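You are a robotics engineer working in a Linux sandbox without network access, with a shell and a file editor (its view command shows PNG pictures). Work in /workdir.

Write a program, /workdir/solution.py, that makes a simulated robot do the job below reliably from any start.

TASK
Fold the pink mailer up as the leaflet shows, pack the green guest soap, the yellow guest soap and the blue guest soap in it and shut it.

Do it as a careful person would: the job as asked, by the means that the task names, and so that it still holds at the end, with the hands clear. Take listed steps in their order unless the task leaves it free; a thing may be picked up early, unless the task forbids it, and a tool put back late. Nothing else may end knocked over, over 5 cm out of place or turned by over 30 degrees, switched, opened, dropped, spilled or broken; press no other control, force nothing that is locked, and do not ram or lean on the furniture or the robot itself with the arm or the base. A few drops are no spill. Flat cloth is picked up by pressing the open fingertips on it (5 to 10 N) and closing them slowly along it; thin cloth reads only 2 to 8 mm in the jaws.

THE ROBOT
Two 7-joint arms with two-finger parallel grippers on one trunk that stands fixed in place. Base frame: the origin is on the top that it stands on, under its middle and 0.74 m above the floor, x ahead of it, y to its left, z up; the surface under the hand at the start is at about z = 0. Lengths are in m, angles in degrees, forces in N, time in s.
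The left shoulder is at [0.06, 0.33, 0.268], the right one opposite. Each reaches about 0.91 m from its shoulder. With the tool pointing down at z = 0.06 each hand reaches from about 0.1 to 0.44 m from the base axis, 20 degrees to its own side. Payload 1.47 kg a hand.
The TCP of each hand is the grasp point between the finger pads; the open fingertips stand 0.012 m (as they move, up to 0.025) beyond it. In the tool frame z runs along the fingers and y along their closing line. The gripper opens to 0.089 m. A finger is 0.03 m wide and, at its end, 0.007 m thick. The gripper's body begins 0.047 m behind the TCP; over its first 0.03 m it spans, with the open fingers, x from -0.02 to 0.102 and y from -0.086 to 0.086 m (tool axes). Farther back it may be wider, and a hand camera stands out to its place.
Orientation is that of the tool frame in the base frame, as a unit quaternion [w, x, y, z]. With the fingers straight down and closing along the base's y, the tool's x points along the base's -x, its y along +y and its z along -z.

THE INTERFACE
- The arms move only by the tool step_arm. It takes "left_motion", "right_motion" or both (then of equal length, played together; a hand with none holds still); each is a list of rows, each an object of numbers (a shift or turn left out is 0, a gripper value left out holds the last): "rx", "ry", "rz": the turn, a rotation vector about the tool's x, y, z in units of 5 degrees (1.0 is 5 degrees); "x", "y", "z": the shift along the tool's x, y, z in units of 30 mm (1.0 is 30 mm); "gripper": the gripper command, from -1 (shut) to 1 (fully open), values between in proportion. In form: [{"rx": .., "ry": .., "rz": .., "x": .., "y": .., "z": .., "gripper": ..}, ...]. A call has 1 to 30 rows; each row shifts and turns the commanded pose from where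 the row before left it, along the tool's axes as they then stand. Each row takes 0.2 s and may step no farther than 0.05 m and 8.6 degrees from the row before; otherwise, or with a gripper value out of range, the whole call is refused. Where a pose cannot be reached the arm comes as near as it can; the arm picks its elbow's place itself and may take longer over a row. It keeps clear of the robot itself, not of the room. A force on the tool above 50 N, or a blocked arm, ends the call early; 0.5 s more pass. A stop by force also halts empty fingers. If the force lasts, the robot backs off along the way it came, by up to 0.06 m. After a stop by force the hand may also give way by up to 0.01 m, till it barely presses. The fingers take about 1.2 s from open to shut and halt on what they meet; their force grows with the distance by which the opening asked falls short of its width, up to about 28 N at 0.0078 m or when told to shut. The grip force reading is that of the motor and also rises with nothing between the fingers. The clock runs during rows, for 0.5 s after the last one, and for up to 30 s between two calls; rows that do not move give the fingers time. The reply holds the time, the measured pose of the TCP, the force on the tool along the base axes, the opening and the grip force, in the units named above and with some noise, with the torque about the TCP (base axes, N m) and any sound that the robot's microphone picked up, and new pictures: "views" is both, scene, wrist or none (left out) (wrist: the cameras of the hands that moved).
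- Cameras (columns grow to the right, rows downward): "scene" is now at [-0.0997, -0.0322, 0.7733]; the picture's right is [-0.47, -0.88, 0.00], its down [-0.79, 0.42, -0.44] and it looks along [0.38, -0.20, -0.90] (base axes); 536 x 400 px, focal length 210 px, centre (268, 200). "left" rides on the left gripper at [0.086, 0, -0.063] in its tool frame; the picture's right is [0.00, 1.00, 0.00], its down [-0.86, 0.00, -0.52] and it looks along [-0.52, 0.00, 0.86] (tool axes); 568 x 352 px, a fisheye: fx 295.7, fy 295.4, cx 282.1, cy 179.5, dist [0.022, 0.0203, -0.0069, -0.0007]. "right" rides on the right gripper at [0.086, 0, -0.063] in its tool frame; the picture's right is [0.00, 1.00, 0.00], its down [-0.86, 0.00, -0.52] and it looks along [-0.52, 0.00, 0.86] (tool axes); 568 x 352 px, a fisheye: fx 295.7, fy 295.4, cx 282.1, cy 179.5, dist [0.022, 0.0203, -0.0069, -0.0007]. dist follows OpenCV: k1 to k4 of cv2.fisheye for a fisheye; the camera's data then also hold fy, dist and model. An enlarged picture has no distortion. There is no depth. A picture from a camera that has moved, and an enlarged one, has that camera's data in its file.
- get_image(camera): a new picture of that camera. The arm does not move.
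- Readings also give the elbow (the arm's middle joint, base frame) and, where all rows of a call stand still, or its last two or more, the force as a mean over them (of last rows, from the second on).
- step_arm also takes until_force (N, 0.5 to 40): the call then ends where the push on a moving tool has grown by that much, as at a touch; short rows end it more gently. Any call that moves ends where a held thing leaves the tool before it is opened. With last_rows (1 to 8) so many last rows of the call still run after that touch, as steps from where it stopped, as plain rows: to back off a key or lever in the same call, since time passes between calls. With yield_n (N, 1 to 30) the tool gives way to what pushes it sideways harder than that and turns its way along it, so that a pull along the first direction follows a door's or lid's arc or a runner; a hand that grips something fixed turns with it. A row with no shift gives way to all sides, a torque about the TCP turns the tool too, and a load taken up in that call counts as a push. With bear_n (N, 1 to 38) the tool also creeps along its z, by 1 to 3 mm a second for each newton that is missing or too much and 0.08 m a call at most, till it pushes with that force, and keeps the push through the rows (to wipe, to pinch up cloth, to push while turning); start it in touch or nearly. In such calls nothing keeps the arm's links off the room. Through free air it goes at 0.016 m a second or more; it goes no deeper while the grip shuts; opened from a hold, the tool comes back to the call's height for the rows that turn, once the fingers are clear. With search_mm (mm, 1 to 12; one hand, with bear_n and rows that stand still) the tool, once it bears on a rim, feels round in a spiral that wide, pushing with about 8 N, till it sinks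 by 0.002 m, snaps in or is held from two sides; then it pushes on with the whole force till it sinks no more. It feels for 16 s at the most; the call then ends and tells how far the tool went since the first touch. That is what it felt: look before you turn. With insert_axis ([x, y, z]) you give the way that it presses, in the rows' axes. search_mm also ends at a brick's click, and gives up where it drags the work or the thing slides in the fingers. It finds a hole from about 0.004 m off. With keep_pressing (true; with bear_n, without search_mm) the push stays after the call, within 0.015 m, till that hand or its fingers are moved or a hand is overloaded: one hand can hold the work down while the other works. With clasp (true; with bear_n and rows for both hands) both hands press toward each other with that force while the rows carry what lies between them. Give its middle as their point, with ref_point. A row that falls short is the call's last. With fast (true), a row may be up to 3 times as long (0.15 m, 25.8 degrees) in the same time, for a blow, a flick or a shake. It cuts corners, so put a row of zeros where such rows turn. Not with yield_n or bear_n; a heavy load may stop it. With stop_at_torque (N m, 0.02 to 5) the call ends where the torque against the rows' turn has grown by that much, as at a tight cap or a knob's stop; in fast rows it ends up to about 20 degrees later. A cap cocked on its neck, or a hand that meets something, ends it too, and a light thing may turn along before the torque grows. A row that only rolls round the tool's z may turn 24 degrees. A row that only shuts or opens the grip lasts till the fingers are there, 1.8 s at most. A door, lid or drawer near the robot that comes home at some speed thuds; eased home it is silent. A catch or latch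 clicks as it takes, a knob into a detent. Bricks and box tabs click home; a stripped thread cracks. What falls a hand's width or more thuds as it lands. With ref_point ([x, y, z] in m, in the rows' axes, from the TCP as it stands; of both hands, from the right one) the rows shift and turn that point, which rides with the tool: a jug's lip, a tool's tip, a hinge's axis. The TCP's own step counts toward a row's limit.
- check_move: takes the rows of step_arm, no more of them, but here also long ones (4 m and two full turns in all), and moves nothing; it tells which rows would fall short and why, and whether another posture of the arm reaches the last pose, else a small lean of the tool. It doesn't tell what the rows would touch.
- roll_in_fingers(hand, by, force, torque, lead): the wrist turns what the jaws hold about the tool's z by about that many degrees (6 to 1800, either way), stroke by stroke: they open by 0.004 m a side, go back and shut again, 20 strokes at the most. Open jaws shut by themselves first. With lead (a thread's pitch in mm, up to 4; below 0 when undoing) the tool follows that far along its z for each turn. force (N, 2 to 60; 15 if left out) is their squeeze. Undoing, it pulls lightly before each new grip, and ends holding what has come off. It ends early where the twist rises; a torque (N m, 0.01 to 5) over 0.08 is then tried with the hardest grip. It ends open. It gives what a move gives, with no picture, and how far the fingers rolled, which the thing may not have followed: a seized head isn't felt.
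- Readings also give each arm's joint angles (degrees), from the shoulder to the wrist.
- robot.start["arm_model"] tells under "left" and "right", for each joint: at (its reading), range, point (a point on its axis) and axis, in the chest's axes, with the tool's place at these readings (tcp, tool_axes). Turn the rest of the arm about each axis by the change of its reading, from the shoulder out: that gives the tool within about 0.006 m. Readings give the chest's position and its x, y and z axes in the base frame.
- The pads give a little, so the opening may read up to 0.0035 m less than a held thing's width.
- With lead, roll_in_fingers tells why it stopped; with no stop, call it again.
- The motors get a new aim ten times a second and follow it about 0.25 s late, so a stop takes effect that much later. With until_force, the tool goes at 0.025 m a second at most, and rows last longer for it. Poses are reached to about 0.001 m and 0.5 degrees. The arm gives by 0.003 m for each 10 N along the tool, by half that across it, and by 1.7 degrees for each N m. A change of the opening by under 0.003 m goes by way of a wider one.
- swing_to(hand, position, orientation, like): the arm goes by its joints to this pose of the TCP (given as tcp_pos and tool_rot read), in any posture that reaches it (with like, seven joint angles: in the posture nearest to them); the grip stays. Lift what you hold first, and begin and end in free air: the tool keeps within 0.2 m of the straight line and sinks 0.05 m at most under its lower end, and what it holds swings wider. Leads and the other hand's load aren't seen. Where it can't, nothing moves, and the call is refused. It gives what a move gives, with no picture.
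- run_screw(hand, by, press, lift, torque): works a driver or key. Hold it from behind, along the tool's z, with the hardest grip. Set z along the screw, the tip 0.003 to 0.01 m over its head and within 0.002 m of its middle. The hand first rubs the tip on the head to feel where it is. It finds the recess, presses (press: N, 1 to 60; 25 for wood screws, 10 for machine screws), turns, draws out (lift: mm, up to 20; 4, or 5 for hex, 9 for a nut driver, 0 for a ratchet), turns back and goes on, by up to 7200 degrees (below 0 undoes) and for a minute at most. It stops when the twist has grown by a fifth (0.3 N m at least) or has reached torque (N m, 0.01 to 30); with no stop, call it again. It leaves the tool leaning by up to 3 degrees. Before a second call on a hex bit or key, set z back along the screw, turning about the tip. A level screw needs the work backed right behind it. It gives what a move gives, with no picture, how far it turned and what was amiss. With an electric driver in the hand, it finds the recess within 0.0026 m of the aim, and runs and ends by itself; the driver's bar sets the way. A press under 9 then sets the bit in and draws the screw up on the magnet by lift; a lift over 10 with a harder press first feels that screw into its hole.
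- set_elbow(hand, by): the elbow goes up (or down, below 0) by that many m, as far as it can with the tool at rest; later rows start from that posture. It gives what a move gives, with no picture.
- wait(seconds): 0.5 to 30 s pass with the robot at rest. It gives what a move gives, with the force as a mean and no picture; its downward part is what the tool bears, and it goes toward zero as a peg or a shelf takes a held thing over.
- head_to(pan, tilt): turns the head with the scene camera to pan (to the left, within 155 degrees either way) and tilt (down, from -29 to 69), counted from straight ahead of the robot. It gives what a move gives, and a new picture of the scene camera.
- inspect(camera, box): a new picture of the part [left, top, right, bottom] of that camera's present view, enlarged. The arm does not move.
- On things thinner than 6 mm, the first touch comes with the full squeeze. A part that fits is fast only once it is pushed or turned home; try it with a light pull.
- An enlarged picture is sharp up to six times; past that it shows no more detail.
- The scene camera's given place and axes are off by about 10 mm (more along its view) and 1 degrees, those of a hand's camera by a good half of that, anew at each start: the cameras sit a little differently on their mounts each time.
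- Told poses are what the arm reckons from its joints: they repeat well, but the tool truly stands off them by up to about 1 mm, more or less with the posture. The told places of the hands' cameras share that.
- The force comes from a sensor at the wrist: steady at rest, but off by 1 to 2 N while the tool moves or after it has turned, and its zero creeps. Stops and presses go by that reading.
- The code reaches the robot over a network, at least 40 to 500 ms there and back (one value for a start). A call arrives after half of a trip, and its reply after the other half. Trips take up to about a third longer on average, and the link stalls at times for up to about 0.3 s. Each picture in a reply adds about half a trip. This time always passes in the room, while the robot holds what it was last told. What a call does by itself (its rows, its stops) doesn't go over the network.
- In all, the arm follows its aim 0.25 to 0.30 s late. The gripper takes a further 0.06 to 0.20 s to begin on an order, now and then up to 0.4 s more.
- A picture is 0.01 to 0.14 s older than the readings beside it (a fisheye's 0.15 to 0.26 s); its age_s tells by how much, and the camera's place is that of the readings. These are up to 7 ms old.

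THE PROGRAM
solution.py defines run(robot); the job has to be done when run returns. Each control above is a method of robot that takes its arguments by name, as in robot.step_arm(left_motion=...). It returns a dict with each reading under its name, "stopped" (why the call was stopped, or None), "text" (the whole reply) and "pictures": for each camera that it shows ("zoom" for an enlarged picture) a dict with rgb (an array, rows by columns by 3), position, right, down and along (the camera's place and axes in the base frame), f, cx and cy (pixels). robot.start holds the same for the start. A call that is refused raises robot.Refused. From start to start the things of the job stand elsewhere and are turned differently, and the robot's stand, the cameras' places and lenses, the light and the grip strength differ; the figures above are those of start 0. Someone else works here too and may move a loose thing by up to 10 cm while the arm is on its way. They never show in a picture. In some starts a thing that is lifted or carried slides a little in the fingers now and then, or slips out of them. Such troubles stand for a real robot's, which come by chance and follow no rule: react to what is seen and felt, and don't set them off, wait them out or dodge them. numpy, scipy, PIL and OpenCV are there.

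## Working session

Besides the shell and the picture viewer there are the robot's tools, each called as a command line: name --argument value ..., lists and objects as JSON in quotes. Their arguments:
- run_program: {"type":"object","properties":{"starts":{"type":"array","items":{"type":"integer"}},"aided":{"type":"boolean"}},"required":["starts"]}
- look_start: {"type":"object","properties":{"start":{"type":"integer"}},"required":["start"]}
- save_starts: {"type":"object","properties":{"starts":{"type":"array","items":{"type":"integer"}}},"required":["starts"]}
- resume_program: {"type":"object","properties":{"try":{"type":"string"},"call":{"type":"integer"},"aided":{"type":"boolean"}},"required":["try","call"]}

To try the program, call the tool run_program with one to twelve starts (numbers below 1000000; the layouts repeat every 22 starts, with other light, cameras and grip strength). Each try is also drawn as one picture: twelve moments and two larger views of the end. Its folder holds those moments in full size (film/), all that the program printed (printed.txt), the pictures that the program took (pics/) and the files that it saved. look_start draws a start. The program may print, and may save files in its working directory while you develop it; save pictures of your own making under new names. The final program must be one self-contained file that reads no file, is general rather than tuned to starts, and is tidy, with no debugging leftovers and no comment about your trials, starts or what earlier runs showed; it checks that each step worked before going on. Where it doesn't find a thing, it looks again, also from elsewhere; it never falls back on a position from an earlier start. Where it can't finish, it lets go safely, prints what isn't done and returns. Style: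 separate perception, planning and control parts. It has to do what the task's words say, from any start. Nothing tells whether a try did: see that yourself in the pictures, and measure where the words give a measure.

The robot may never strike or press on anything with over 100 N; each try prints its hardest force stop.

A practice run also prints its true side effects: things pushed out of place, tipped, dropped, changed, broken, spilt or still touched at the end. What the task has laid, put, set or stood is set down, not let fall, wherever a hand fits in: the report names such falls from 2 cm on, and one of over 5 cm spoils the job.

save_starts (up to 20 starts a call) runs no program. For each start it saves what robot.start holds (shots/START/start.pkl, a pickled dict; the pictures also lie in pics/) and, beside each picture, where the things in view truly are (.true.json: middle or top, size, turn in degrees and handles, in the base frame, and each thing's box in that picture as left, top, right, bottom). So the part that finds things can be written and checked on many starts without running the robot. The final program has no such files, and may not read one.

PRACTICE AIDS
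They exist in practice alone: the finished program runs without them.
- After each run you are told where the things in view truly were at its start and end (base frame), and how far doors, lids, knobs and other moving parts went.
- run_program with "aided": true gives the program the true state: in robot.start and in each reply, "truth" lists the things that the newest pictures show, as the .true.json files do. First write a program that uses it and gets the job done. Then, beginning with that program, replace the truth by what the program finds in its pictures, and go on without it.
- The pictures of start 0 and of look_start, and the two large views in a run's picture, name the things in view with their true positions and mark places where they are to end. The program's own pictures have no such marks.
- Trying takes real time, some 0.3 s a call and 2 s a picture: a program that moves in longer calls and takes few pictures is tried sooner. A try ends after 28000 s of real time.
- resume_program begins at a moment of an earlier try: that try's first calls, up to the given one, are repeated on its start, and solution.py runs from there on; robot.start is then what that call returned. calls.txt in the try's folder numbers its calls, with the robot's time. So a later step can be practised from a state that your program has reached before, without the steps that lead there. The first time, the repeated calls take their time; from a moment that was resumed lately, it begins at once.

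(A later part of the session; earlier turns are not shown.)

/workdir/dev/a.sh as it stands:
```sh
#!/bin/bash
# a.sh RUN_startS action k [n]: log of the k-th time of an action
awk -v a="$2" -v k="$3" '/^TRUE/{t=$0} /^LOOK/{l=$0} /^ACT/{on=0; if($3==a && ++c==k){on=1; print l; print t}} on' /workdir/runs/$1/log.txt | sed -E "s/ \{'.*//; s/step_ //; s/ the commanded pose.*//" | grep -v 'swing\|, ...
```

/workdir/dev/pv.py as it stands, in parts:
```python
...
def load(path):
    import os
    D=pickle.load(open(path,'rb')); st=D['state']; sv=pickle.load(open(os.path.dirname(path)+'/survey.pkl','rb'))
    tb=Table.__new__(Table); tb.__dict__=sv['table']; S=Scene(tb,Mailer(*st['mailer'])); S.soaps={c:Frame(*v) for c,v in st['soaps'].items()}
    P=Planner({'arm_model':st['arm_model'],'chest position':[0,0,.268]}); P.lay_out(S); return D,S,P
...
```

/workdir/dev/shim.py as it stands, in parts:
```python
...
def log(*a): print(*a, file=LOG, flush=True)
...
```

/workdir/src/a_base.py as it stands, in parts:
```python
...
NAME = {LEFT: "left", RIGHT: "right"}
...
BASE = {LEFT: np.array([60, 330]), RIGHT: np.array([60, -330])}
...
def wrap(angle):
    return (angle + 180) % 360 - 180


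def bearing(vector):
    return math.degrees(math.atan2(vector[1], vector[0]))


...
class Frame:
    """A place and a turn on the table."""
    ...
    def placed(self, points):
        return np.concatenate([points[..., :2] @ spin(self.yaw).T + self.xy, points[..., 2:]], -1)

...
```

```bash
cd /workdir; for r in 090_start19 092_start19 094_start19; do echo "## $r"; sed -n '/^TRUTH=0; FROM/,/^RESUME = RESUME/p' runs/$r/solution.py | head -30 | cut -c1-220; head -c 1800 runs/$r/printed.txt; done
```

```text
## 090_start19
TRUTH=0; FROM=None; RESUME=None; STOP=None; MOST=200
MOST=100
def main(J):
    H=J.hands; P=J.planner; R=H.robot; arm=P.arms[RIGHT]; P.low[1]=-533
    for s in NAME: H.rise(s,330)
    J.withdraw(OUTLOOKS[0]); J.withdraw(LOOKOUT)
    def pol(r,h,z,tw): return np.array([*(BASE[RIGHT]+spin(h)[:,0]*r),z,h-tw,0,0,0.])
    def sweep_(name,poses,sw=20):
        R.act=name
        try:
            H.swing(RIGHT,at_height(poses[0],250),arm.posture(at_height(poses[0],250),sw))
            for p in poses: H.move({RIGHT:p})
        except Trouble as e: print(name,e)
        H.rise(RIGHT)
    sweep_('A',[pol(r,30,60,0) for r in range(300,179,-12)])
    sweep_('B',[pol(330,20,100,t) for t in range(-120,-170,-5)])
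    def dry(name,path,j=None,n=1):
        R.act=name
        try:
            gate,*way=P.way_in(RIGHT,path[0]); H.swing(RIGHT,gate,P.rehearse(RIGHT,path)[1] if j is None else arm.posture(gate,j)); H.move({RIGHT:way})
            for p in path[:n]: H.go({RIGHT:p})
            H.rise(RIGHT); H.move({RIGHT:P.way_in(RIGHT,H.aim[RIGHT])[::-1]})
        except Trouble as e: print(name,e)
    import glob
    D=pickle.load(open(sorted(glob.glob('/workdir/runs/088_start9/*look.pkl'))[-1],'rb')); M=Mailer(*D['state']['mailer'])
    dry('C',[p for s in (fold_back_ear(M,1),fold_front_ear(M,1)) for q in s for p in q])
    M=Mailer(236,13,-91)
    for sw in (20,30): dry('D%d'%sw,[M.pose(RIGHT, 45, 16, z, TO_FRONT, back=-6, gap=WIDE) for z in (57,8)],sw,2)
    M=Mailer(190,100,-90)
    for sw in (20,30): dry('E%d'%sw,[M.pose(RIGHT, 200,10, z, TO_FRONT) for z in (57,8)],sw,2)
A a pose is out of reach
The mailer is folded, packed and shut.
## 092_start19
TRUTH=0; FROM=None; RESUME=None; STOP=None; MOST=200
MOST=100
def main(J):
    H=J.hands; P=J.planner; R=H.robot; arm=P.arms[RIGHT]; P.low[1]=-533
    for s in NAME: H.rise(s,330)
    J.withdraw(OUTLOOKS[0]); J.withdraw(LOOKOUT)
    def dry(name,path,j,n,whole=False):
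        R.act=name
        try:
            gate,*way=P.way_in(RIGHT,path[0]); H.swing(RIGHT,gate,arm.posture(gate,j)); H.move({RIGHT:way}); H.move({RIGHT:path[0]})
            aim=H.aim[RIGHT]; rows=[_row(H,RIGHT,p) for p in H._timed({RIGHT:path[1:n]},35)[RIGHT][:30]]; H.aim[RIGHT]=aim
            print(name,R.check_move(right_motion=rows)['text'][:400],file=JLOG)
            if whole: H.move({RIGHT:path[1:n]})
            else:
                for p in sampled(path[:n],10,7)[1:]: H.move({RIGHT:p})
            H.rise(RIGHT); H.move({RIGHT:P.way_in(RIGHT,H.aim[RIGHT])[::-1]})
        except Trouble as e: print(name,e)
    D=pickle.load(open('/workdir/runs/088_start9/0270_look.pkl','rb')); M=Mailer(*D['state']['mailer'])
    path=[p for s in (fold_back_ear(M,1),fold_front_ear(M,1)) for q in s for p in q]
    dry('C',path,0,12); dry('Cw',path,0,2,True); dry('Cww',path,0,12,True); dry('Cwww',path,0,25,True)
    M=Mailer(190,100,-90)
    dry('E30',[M.pose(RIGHT, 200,10, z, TO_FRONT) for z in (57,8)],30,2)
RESUME = RESUME and '/workdir/' + RESUME
The mailer is folded, packed and shut.
## 094_start19
TRUTH=0; FROM=None; RESUME=None; STOP=None; MOST=200
MOST=100
def main(J):
    H=J.hands; P=J.planner; R=H.robot; rng=np.random.default_rng(1); out=[]
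    for s in NAME: H.rise(s,330)
    J.withdraw(OUTLOOKS[0]); J.withdraw(LOOKOUT); side=LEFT
    base=np.array([300,200,0,-30,0,0,0.]); J.reach(side,[base])
    for n in range(90):
        gap=(0,5)[n//15%2]; depth=rng.choice([1.2,0.5,2.5]); pace=rng.choice([1.5,3,8]); way=rng.choice([0,90,180,270]); az=rng.choice([-30,60])
        p=base.copy(); p[3]=az; p[6]=gap; stage='touch'
        try:
            H.go({side:at_height(p,8)}); z=H.touch({side:p})[side]; f=H.force(side)[2]; stage='set'; H.move({side:at_height(p,z-depth)}); stage='slide'
            H.move({side:shifted(p,spin(way-30)[:,0]*(10 if pace<8 else 32),z-depth)},pace); stage='ok'
        except Trouble as e: stage+=' '+str(e)[8:17]
        out.append((gap,float(depth),float(pace),int(way),int(az),stage)); print(out[-1],round(z,1),f,H.force(side),file=JLOG)
        H.move({side:[shifted(H.aim[side],z=3),shifted(H.aim[side],z=8)]})
    pickle.dump(out,open('slides.pkl','wb'))
RESUME = RESUME and '/workdir/' + RESUME
The mailer is folded, packed and shut.
```

```bash
cd /workdir; python3 - <<'E'
import pickle,collections
O=pickle.load(open('runs/094_start19/slides.pkl','rb'))
for w in (0,90,180,270):
    print(w, sum(o[3]==w for o in O), [o[:3]+o[4:] for o in sorted(O,key=lambda o:o[2]) if o[3]==w and (w==0 or o[5]!='ok')])
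E
grep -B1 -A0 "passed its limit" runs/094_start19/log.txt | sed -E 's/ r\[[^ ]* F[^ ]* g[0-9.]*//; s/\(the readings.*//; s/the force on the tool passed its//' | head -24; grep -h "passed its limit" runs/08[7-9]*/log.txt runs/09[0-5]*/log.txt | grep -o "row [0-9]* .* at [0-9]* N" | sed -E 's/ \(.* at//' | tr '\n' ';'; dev/a.sh 096_start5 fold_back 1
```

```text
0 16 [(0, 1.2, 1.5, -30, 'ok'), (0, 2.5, 1.5, -30, 'slide in row 5 '), (0, 1.2, 1.5, -30, 'slide in row 5 '), (0, 0.5, 1.5, -30, 'ok'), (0, 0.5, 1.5, -30, 'ok'), (5, 2.5, 1.5, 60, 'ok'), (5, 2.5, 1.5, 60, 'ok'), (5, 1.2, 1.5, -30, 'ok'), (0, 0.5, 3.0, -30, 'ok'), (0, 0.5, 3.0, 60, 'slide in row 3 '), (5, 2.5, 3.0, 60, 'ok'), (5, 0.5, 3.0, -30, 'ok'), (5, 1.2, 3.0, -30, 'slide in row 4 '), (0, 1.2, 8.0, -30, 'slide in row 3 '), (0, 2.5, 8.0, 60, 'slide in row 3 '), (5, 2.5, 8.0, -30, 'slide in row 4 ')]
90 25 []
180 19 []
270 30 []
  #69 step_ t124 l[300.8,199.9,0.0] F[3,-2,6] g0.0 
  #70 step_ t125 l[308.7,195.0,0.0] F[4,-2,1] g0.0 stopped in row 3 (left hand):  limit at 50 N 
--
  #74 step_ t134 l[300.0,200.3,-0.2] F[2,-2,6] g0.0 
  #75 step_ t135 l[302.2,199.4,0.0] F[4,-2,2] g0.0 stopped in row 3 (left hand):  limit at 50 N 
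--
  #79 step_ t142 l[299.9,199.8,-0.0] F[1,-1,10] g0.0 
  #80 step_ t143 l[306.9,196.4,-0.0] F[4,-1,5] g0.0 stopped in row 3 (left hand):  limit at 50 N 
--
  #195 step_ t367 l[300.2,199.5,-0.2] F[0,0,12] g0.0 
  #196 step_ t369 l[303.1,197.5,0.1] F[4,-2,2] g0.0 stopped in row 5 (left hand):  limit at 50 N 
--
  #296 step_ t540 l[300.4,199.8,0.2] F[2,-1,8] g3.9 
  #297 step_ t541 l[309.4,194.9,0.3] F[4,-2,4] g3.9 stopped in row 4 (left hand):  limit at 50 N 
--
  #318 step_ t579 l[300.6,199.9,0.1] F[2,-1,8] g3.9 
  #319 step_ t581 l[303.5,197.9,0.2] F[4,-2,2] g3.9 stopped in row 4 (left hand):  limit at 50 N 
--
  #343 step_ t624 l[300.5,200.3,-0.2] F[2,-1,8] g0.0 
  #344 step_ t626 l[302.9,198.8,-0.2] F[1,-2,10] g0.0 stopped in row 5 (left hand):  limit at 50 N 
row 5 50 N;row 5 50 N;row 7 50 N;row 7 50 N;row 7 50 N;row 7 50 N;row 4 50 N;row 4 50 N;row 3 50 N;row 3 50 N;row 5 50 N;row 5 50 N;row 4 50 N;row 4 50 N;row 4 50 N;row 4 50 N;row 4 50 N;row 4 50 N;row 16 50 N;row 14 50 N;row 13 50 N;row 14 88 N;row 13 50 N;row 14 50 N;row 3 50 N;row 3 50 N;row 3 50 N;row 5 50 N;row 4 50 N;row 4 50 N;row 5 50 N;LOOK #320 (256,-90,-90.0) F=90 B=69 L=7 lFE=-13 rFE=-13 1.6s
TRUE      (255,-90,-90.1) F=87 B=68 L=7 lFE=-13 rFE=-13
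ACT #320 fold_back [1]
  #323 t703 l[-199.7,9.5,56.4] F[0,0,0] g0.0 r[149.9,49.3,330.2] F[0,0,-1] g0.0 
  #325 t704 l[-199.6,9.8,12.1] F[0,0,0] g0.0 r[150.0,49.3,330.2] F[0,0,-1] g0.0 
  #326 t708 l[-199.3,10.5,2.6] F[-5,-5,18] g0.0 r[150.0,49.3,330.2] F[0,0,-1] g0.0 
  #327 t709 l[-199.2,10.5,2.6] F[1,-2,16] g0.0 r[150.0,49.3,330.2] F[0,0,-1] g0.0 
  #328 t710 l[-199.3,10.6,2.5] F[-4,-2,27] g0.0 r[150.0,49.3,330.3] F[0,0,-1] g0.0 
  #330 t716 l[-199.2,10.6,2.5] F[-3,-2,27] g0.0 r[-30.6,143.0,249.9] F[0,0,0] g0.0 
  #331 t717 l[-199.2,10.6,2.5] F[-3,-2,27] g0.0 r[-29.8,143.2,174.7] F[0,0,-1] g0.0 
  #332 t723 l[-199.2,10.6,3.0] F[-1,-1,3] g0.0 r[-30.5,34.3,43.6] F[1,-1,4] g0.0 stopped in row 28 (right hand): the force on the tool passed its limit at 50 N (the readings are from after t
TROUBLE stopped in row 28 (right hand): the force on the tool passed its limit at 50 N (the readings are from after the stop);
  #333 t726 l[-198.9,10.7,3.0] F[0,0,2] g0.0 r[-30.2,33.8,249.1] F[0,0,0] g0.0 
  #334 t729 l[-198.9,10.7,3.0] F[0,0,2] g0.0 r[190.8,80.6,250.0] F[0,0,-1] g0.0 
  #335 t732 l[-198.6,10.9,249.6] F[0,0,0] g0.0 r[190.6,80.5,250.0] F[0,1,-1] g0.0 
  #336 t735 l[-371.4,79.4,250.1] F[0,0,0] g0.0 r[190.6,80.5,250.0] F[0,0,0] g0.0 
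LOOK #342 (242,-92,-93.9) F=90 B=72 L=10 lFE=-13 rFE=-13 1.7s
TRUE      (242,-91,-93.7) F=87 B=72 L=8 lFE=-13 rFE=-13
```

```bash
cd /workdir
cat > /tmp/t.py <<'E'
exec(open('/workdir/dev/pv.py').read())
rows=[]
for d in sorted(glob.glob('runs/0[789]*')):
    if d>='runs/096' or not glob.glob(d+'/log.txt'): continue
    M=None; act=''; prev=None
    for l in open(d+'/log.txt'):
        m=re.match(r'LOOK #\d+ \((-?\d+),(-?\d+),(-?[\d.]+)\)',l)
        if m: M=Frame(*map(float,m.groups()))
        if l.startswith('ACT'): act=l.split()[2]; prev=None
        p=re.findall(r' [lr]\[([-\d.,]+)\] F',l)
        if len(p)==2 and M:
            P=[M.placed(np.array(eval(x))) for x in p]
            if prev is not None and act in('clasp','lift_front','lift_side','raise_lid'):
                for s,a,b in zip(NAME,prev,P):
                    jam='passed its' in l and NAME[s]+' hand' in l
                    if a[2]<9 and abs(a[2]-b[2])<1.5 and (np.linalg.norm(a-b)>3 or jam):
                        r=(b if jam else (a+b)/2)[:2]-BASE[s]; rows.append((d[5:],act,round(np.linalg.norm(r)),round(abs(wrap(bearing(b-a)-bearing(r)))),round(np.linalg.norm(a-b)),round(a[2]),jam))
            prev=P
print('JAM',[r[:6] for r in rows if r[6]])
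for act in ('clasp','lift_front','lift_side'): print(act,sorted([(r[3],r[2],r[4],r[5]) for r in rows if not r[6] and r[3]<62 and r[1]==act]))
E
python3 /tmp/t.py | sed 's/, /,/g'; grep -n "def spares_edge" -A12 src/b_perception.py
```

```text
JAM [('088_start19','clasp',294,14,10,0),('088_start19','clasp',318,20,24,0),('088_start19','clasp',337,20,21,0),('088_start19','clasp',274,25,4,3),('088_start19','clasp',272,23,3,3),('088_start19','clasp',212,17,10,3),('088_start19','clasp',219,12,6,3),('088_start19','clasp',267,42,9,0),('088_start5','clasp',243,3,5,3)]
clasp [(2,242,8,3),(7,208,157,8),(12,274,7,3),(14,289,148,3),(17,187,7,6),(22,423,8,0),(23,286,7,3),(25,449,9,0),(26,254,147,5),(26,449,8,0),(29,311,58,7),(31,166,180,8),(31,409,172,0),(33,303,7,3),(34,312,7,3),(35,452,8,0),(40,264,8,0),(40,338,43,4),(41,404,7,0),(43,404,8,0),(45,498,40,-1),(48,446,7,0),(49,127,9,8),(50,294,8,0),(50,395,8,0),(51,380,63,3),(53,303,132,0),(55,320,88,0),(55,379,8,0),(55,439,104,-1),(56,368,8,-1),(56,388,8,0),(57,97,9,8),(57,378,7,7),(58,368,8,0),(59,370,7,0),(60,514,7,-1)]
lift_front [(51,461,4,2),(57,465,4,2),(59,463,4,2),(60,463,4,2),(60,465,4,2)]
lift_side [(51,273,7,0),(52,276,6,0),(52,277,5,0),(52,277,7,0),(54,274,6,-1),(54,275,6,0),(54,275,7,0),(54,279,5,0),(55,274,5,0),(60,276,6,0)]
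321:    def spares_edge(self, path):
322-        """Whether fingertips on that path never catch on the table's far edge; leaning outward, they ride up on it."""
323-        inset = self.at(self.inset, path)
324-        least, (outward, sideways) = np.minimum.accumulate(inset), np.array(path)[:, 4:6].T
325-        return ((least > 0) | (inset < np.maximum(least, -42) + 1) | (outward > 0.5 * abs(sideways) + 0.1)).all()
326-
327-    def free_spots(self, spacing):
328-        every = np.s_[::spacing // self.CELL, ::spacing // self.CELL]
329-        return self.CELLS[every][np.minimum(self.inset, self.to_thing)[every] > 20]
330-
331-    def free_ahead(self, y, half_width):
332-        """The x at which the first thing stands in a lane straight ahead."""
333-        x = self.CELLS[..., 0]
```

```bash
cd /workdir && wc -l src/*.py && cat src/a_base.py
```

```text
  319 src/a_base.py
  438 src/b_perception.py
  564 src/c_planning.py
  170 src/d_control.py
  441 src/e_job.py
 1932 total
"""Fold the pink mailer as its leaflet shows, pack the three guest soaps in it and shut it.

Lengths are in mm, angles in degrees and forces in N. The file has five parts: models, perception,
planning, control and the job itself.

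A hand's pose is an array of seven numbers: the point between its fingertips (x, y, z), the bearing of its
camera, the lean of its wrist toward x and toward y, and the gap between its fingers.
"""
import functools
import heapq
import itertools
import math
import re

import cv2
import numpy as np
from scipy import ndimage
from scipy.spatial.transform import Rotation

# ======================================================================================================
# Models: geometry, the robot and the things
# ======================================================================================================

LEFT, RIGHT = -1, 1
NAME = {LEFT: "left", RIGHT: "right"}
WIDE = 88.8                                 # gap of the open fingers
PAD = 6.4                                   # thickness of a fingertip
BLADE = 15.0                                # half the width of a fingertip
TO_END, TO_MIDDLE, TO_FRONT = 0, 180, 270   # which way a hand's camera points over the mailer
BASE = {LEFT: np.array([60, 330]), RIGHT: np.array([60, -330])}
POSTS = np.array([(0, 0), *BASE.values()])  # the mast and the bases of the arms
SOAPS, SOAP_SIZE = ("green", "yellow", "blue"), np.array([70.0, 45.0, 20.0])


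class Trouble(Exception):
    """An action did not go as planned."""


class Blocked(Trouble):
    """An arm could not follow its path."""


def sin(angle):
    return math.sin(math.radians(angle))


def cos(angle):
    return math.cos(math.radians(angle))


def wrap(angle):
    return (angle + 180) % 360 - 180


def bearing(vector):
    return math.degrees(math.atan2(vector[1], vector[0]))


def spin(angle):
    return np.array([[cos(angle), -sin(angle)], [sin(angle), cos(angle)]])


def turn(rotation_vector):
    return Rotation.from_rotvec(np.radians(rotation_vector)).as_matrix()


def shifted(pose, xy=(0, 0), z=0):
    return pose + np.array([xy[0], xy[1], z, 0, 0, 0, 0])


def at_height(pose, z):
    return shifted(pose, z=z - pose[2])


def with_gap(pose, gap):
    return np.append(pose[:6], gap)


def finger_reach(gap):
    """How far the fingertips stand beyond the TCP."""
    return float(np.interp(gap, [0, 20, 40, 60, 75, WIDE], [24.5, 25.3, 24.3, 21.2, 17.4, 12.3]))


def tool_axes(pose):
    c, s = cos(pose[3]), sin(pose[3])
    return turn([-pose[5], pose[4], 0]) @ np.array([[c, s, 0], [s, -c, 0], [0, 0, -1]])


def tcp_of(pose):
    axes = tool_axes(pose)
    return pose[:3] - axes[:, 2] * finger_reach(pose[6]), axes


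def drawn_back(pose, distance):
    return pose - np.append(tool_axes(pose)[:, 2] * distance, np.zeros(4))


def pose_change(a, b):
    change = b - a
    change[3] = wrap(change[3])
    return change


def steps_needed(a, b, pace, turn_pace=7):
    change = pose_change(a, b)
    return max(1, math.ceil(np.linalg.norm(change[:3]) / pace), math.ceil(np.linalg.norm(change[3:6]) / turn_pace))


def between(a, b, steps):
    """Even steps from pose a to pose b; the fingers go to their new gap at once."""
    return [with_gap(b - pose_change(a, b) * (1 - k / steps), b[6]) for k in range(1, steps + 1)]


def sampled(path, pace, turn_pace):
    legs = [between(a, b, steps_needed(a, b, pace, turn_pace)) for a, b in zip(path, path[1:])]
    return sum(legs, [path[0]])


def block_points(*limits):
    """A grid of points through a block, given the low and high end along each axis."""
    lines = [np.linspace(low, high, 2 + int((high - low) / 22)) for low, high in limits]
    return np.stack(np.meshgrid(*lines), -1).reshape(-1, len(limits))


HAND_SHAPES = {}


def hand_points(pose):
    """Points that fill the hand: fingers, knuckles, body, plug and camera."""
    gap = round(pose[6])
    if gap not in HAND_SHAPES:
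        half, body = gap / 2, 47.5 + finger_reach(gap)
        points = np.vstack([
            block_points((-BLADE, BLADE), (half, half + PAD), (0, 41)),
            block_points((-8, 8), (half + PAD, half + 13.4), (10, 41)),
            block_points((-14, 14), (half, half + 26), (50, 60)),
            block_points((-7, 7), (40, 50 + 0.39 * gap), (58 + 0.15 * gap, 72 + 0.15 * gap)),
            block_points((-23, 23), (0, 48), (body, body + 30)),
            block_points((-30, 30), (0, 46), (body + 30, body + 75)),
            block_points((-32, 32), (0, 32), (body + 75, body + 220)),
            block_points((-53, -30), (0, 13), (body + 29, body + 75)),
            block_points((30, 80), (0, 10), (body + 45, body + 70)),
            block_points((72, 103), (0, 12), (body + 13, body + 50))])
        HAND_SHAPES[gap] = np.vstack([points * [1, 1, -1], points * [1, -1, -1]])
    return pose[:3] + HAND_SHAPES[gap] @ tool_axes(pose).T


class Frame:
    """A place and a turn on the table."""

    def __init__(self, x, y, yaw):
        self.xy, self.yaw = np.array([x, y], float), float(yaw)

    def way(self, X, Y):
        return spin(self.yaw) @ [X, Y]

    def point(self, X, Y, z=0):
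        return np.append(self.xy + self.way(X, Y), z)

    def placed(self, points):
        return np.concatenate([points[..., :2] @ spin(self.yaw).T + self.xy, points[..., 2:]], -1)

    def local(self, points):
        return np.concatenate([(points[..., :2] - self.xy) @ spin(self.yaw), points[..., 2:]], -1)

    def toward(self, other, part):
        return Frame(*(self.xy + (other.xy - self.xy) * part), self.yaw + wrap(other.yaw - self.yaw) * part)

    def off(self, other, radius=150):
        """How far a point at that radius may lie from where the other frame would put it."""
        return np.linalg.norm(self.xy - other.xy) + radius * abs(math.radians(wrap(self.yaw - other.yaw)))

    def pose(self, side, X, Y, z, camera, out=0, back=0, gap=0, at=(0, 0, 0)):
        """A pose as for the right hand, mirrored for the left one; `at` is the point of the fingers that is meant."""
        pose = np.array([*self.point(side * X, Y, z), self.yaw + 90 + side * (camera - 90),
                         *self.way(side * out, back), gap])
        if any(at):
            pose[:3] -= tool_axes(pose) @ [at[0], side * at[1], at[2]]
        return pose


def mailer_panels():
    """The flat blank: each panel's parent, a point of its crease, the way to its free edge, and its outline.

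    X runs along the box toward the right arm, and Y from the middle of the bottom toward the lid.
    """
    def across(half):
        return half + [(-x, y) for x, y in half[::-1]]

    def along(half):
        return half + [(x, -y) for x, y in half[::-1]]

    panels = {
        "bottom": (None, (0, 0), (0, 1), across([(103.2, -51.5), (103.2, 51.5)])),
        "front": ("bottom", (0, -51.5), (0, -1),
                  across([(100, -51.5), (100, -104.5), (11, -104.5), (8, -97), (3, -94)])),
        "back": ("bottom", (0, 51.5), (0, 1), across([(100, 51.5), (100, 104.5)])),
        "lid": ("back", (0, 104.5), (0, 1), across([(92, 104.5), (92, 204.3)])),
        "tuck": ("lid", (0, 204.3), (0, 1), across([(87.5, 204.3), (86.7, 232), (84.5, 240), (78.5, 247), (69, 250)])),
    }
    ear = [(100, 54.7), (143.5, 54.7), (147, 58), (147, 87.8), (123, 100.7), (100, 102.7)]
    wing = [(92, 107), (103, 110), (114, 118), (126, 131), (135.7, 148), (135.7, 182), (92, 197)]
    for side in NAME:
        for name, parent, outline in (
                ("front ear", "front", [(x, -y) for x, y in ear]),
                ("back ear", "back", ear),
                ("wing", "lid", wing),
                ("outer", "bottom", along([(103.2, 53), (156.2, 53)])),
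                ("top", ("outer", side), along([(156.2, 48.7), (163.2, 48.5)])),
                ("inner", ("top", side), along([(163.2, 48.5), (214.2, 47), (214.2, 10), (217, 8.5)]))):
            panels[name, side] = (parent, (side * outline[0][0], 0), (side, 0), [(side * x, y) for x, y in outline])
    return {name: (parent, crease, out, np.array(outline, float))
            for name, (parent, crease, out, outline) in panels.items()}


PANELS = mailer_panels()
HALF_CARD = 1.5


def outline_distance(points, outline):
    """How far flat points lie outside an outline; below zero inside it."""
    sides = np.roll(outline, -1, 0) - outline
    to = points[:, None, :2] - outline
    along = np.clip((to * sides).sum(2) / (sides * sides).sum(1), 0, 1)
    distance = np.linalg.norm(to - along[..., None] * sides, axis=2).min(1)
    cross = sides[:, 0] * to[..., 1] - sides[:, 1] * to[..., 0]
    crossings = ((to[..., 1] < 0) != (to[..., 1] < sides[:, 1])) & (cross * sides[:, 1] > 0)
    return np.where(crossings.sum(1) % 2, -distance, distance)


class Mailer(Frame):
    """Where the mailer lies and how far each of its creases is folded."""

    def __init__(self, x, y, yaw, folds=()):
        super().__init__(x, y, yaw)
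        self.folds = {**dict.fromkeys(PANELS, 0.0), **dict(folds)}

    def moved(self, place):
        return Mailer(*place.xy, place.yaw, self.folds)

    def folded(self, folds):
        return Mailer(*self.xy, self.yaw, {**self.folds, **dict(folds)})

    def panel_frames(self):
        """For each panel, the turn and shift that take a point (X, Y, 0) of the flat blank to the base frame."""
        frames = {None: (turn([0, 0, self.yaw]), self.point(0, 0, HALF_CARD))}
        folds = turn([np.array([out[1], -out[0], 0]) * self.folds[name] for name, (_, _, out, _) in PANELS.items()])
        for fold, (name, (parent, crease, _, _)) in zip(folds, PANELS.items()):
            axes, origin = frames[parent]
            crease = np.append(crease, 0)
            frames[name] = axes @ fold, origin + axes @ (crease - fold @ crease)
        del frames[None]
        return frames

    def distance(self, points):
        """How near the points come to the card."""
        gaps = []
        for name, (axes, origin) in self.panel_frames().items():
            flat = (points - origin) @ axes
            beside = np.maximum(outline_distance(flat, PANELS[name][3]), 0)
            gaps.append(np.hypot(beside, np.maximum(abs(flat[:, 2]) - HALF_CARD, 0)))
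        return np.min(gaps, 0)


def soap_distance(soap, points):
    beyond = abs(soap.local(points) - [0, 0, SOAP_SIZE[2] / 2]) - SOAP_SIZE / 2
    return np.linalg.norm(np.maximum(beyond, 0), axis=-1)


class Arm:
    """The kinematics of one arm, worked out for several postures at once: one row of joint angles each."""

    def __init__(self, model, chest):
        self.at, self.limits = np.array(model["at"]), np.array(model["range"])
        self.points = (np.array([*model["point"], model["tcp"]]) + chest) * 1000
        self.axes = np.array(model["axis"]) / np.linalg.norm(model["axis"], axis=1)[:, None]
        self.tool = np.array(model["tool_axes"]).T

    def forward(self, joints):
        """A point on each joint's axis and then the TCP, the direction of each axis, and the tool's axes."""
        steps = turn((self.axes * (joints - self.at)[..., None]).reshape(-1, 3)).reshape(-1, 7, 3, 3)
        turns = np.stack(list(itertools.accumulate(steps.swapaxes(0, 1), np.matmul)), 1)
        links, axes = (np.einsum("nkij,kj->nki", turns, rest) for rest in (np.diff(self.points, axis=0), self.axes))
        return np.cumsum(np.insert(links, 0, self.points[0], 1), 1), axes, turns[:, -1] @ self.tool

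    def follow(self, joints, pose, swivels=None):
        """The postures that reach a pose with the least motion, and which of them do reach it.

        `swivels` are wishes for the third joint, which sets how far the elbow leans.
        """
        goal, wanted = tcp_of(pose)
        for _ in range(8 if swivels is None else 30):
            points, axes, tool = self.forward(joints)
            miss = np.hstack([(goal - points[:, -1]) / 300, Rotation.from_matrix(wanted @ tool.swapaxes(1, 2)).as_rotvec()])
            effect = np.dstack([np.cross(axes, points[:, -1:] - points[:, :-1]) / 300, axes])
            jacobian = effect.swapaxes(1, 2)
            inverse = effect @ np.linalg.inv(jacobian @ effect + 1e-4 * np.eye(6))
            step = np.degrees(inverse @ miss[..., None])[..., 0]
            if swivels is not None:
                step += (np.eye(7) - inverse @ jacobian)[:, 2] * (swivels - joints[:, 2])[:, None]
            size = np.abs(step).max(1)
            joints = joints + step * 15 / np.maximum(size, 15)[:, None]
            if size.max() < 1:
                break
        return joints, size < 1

    def postures(self, pose, swivels):
        sense, heading = self.axes[0, 2], bearing(pose[:2] + 4 * pose[4:6] - self.points[0, :2])
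        guess = [sense * heading, -25, 0, 145, 0, 50, sense * wrap(heading - pose[3])]
        joints, reached = self.follow(np.tile(guess, (len(swivels), 1)), pose, swivels)
        joints[:, 6] = wrap(joints[:, 6])
        return joints, reached

    def play(self, joints):
        """How many degrees a posture is from the joints' ends, from folding onto itself and from a dead point."""
        ends = np.minimum(joints - self.limits[:, 0], self.limits[:, 1] - joints).min(1)
        _, shoulder, swivel, elbow, roll, *_ = joints.T
        folding = self.limits[3, 1] - elbow - 0.25 * np.maximum(swivel - 15, 0) - 0.06 * np.maximum(roll, 0)
        return np.min([ends - 1, folding - 1, np.hypot(shoulder, abs(swivel) - 90) - 15], 0)
```

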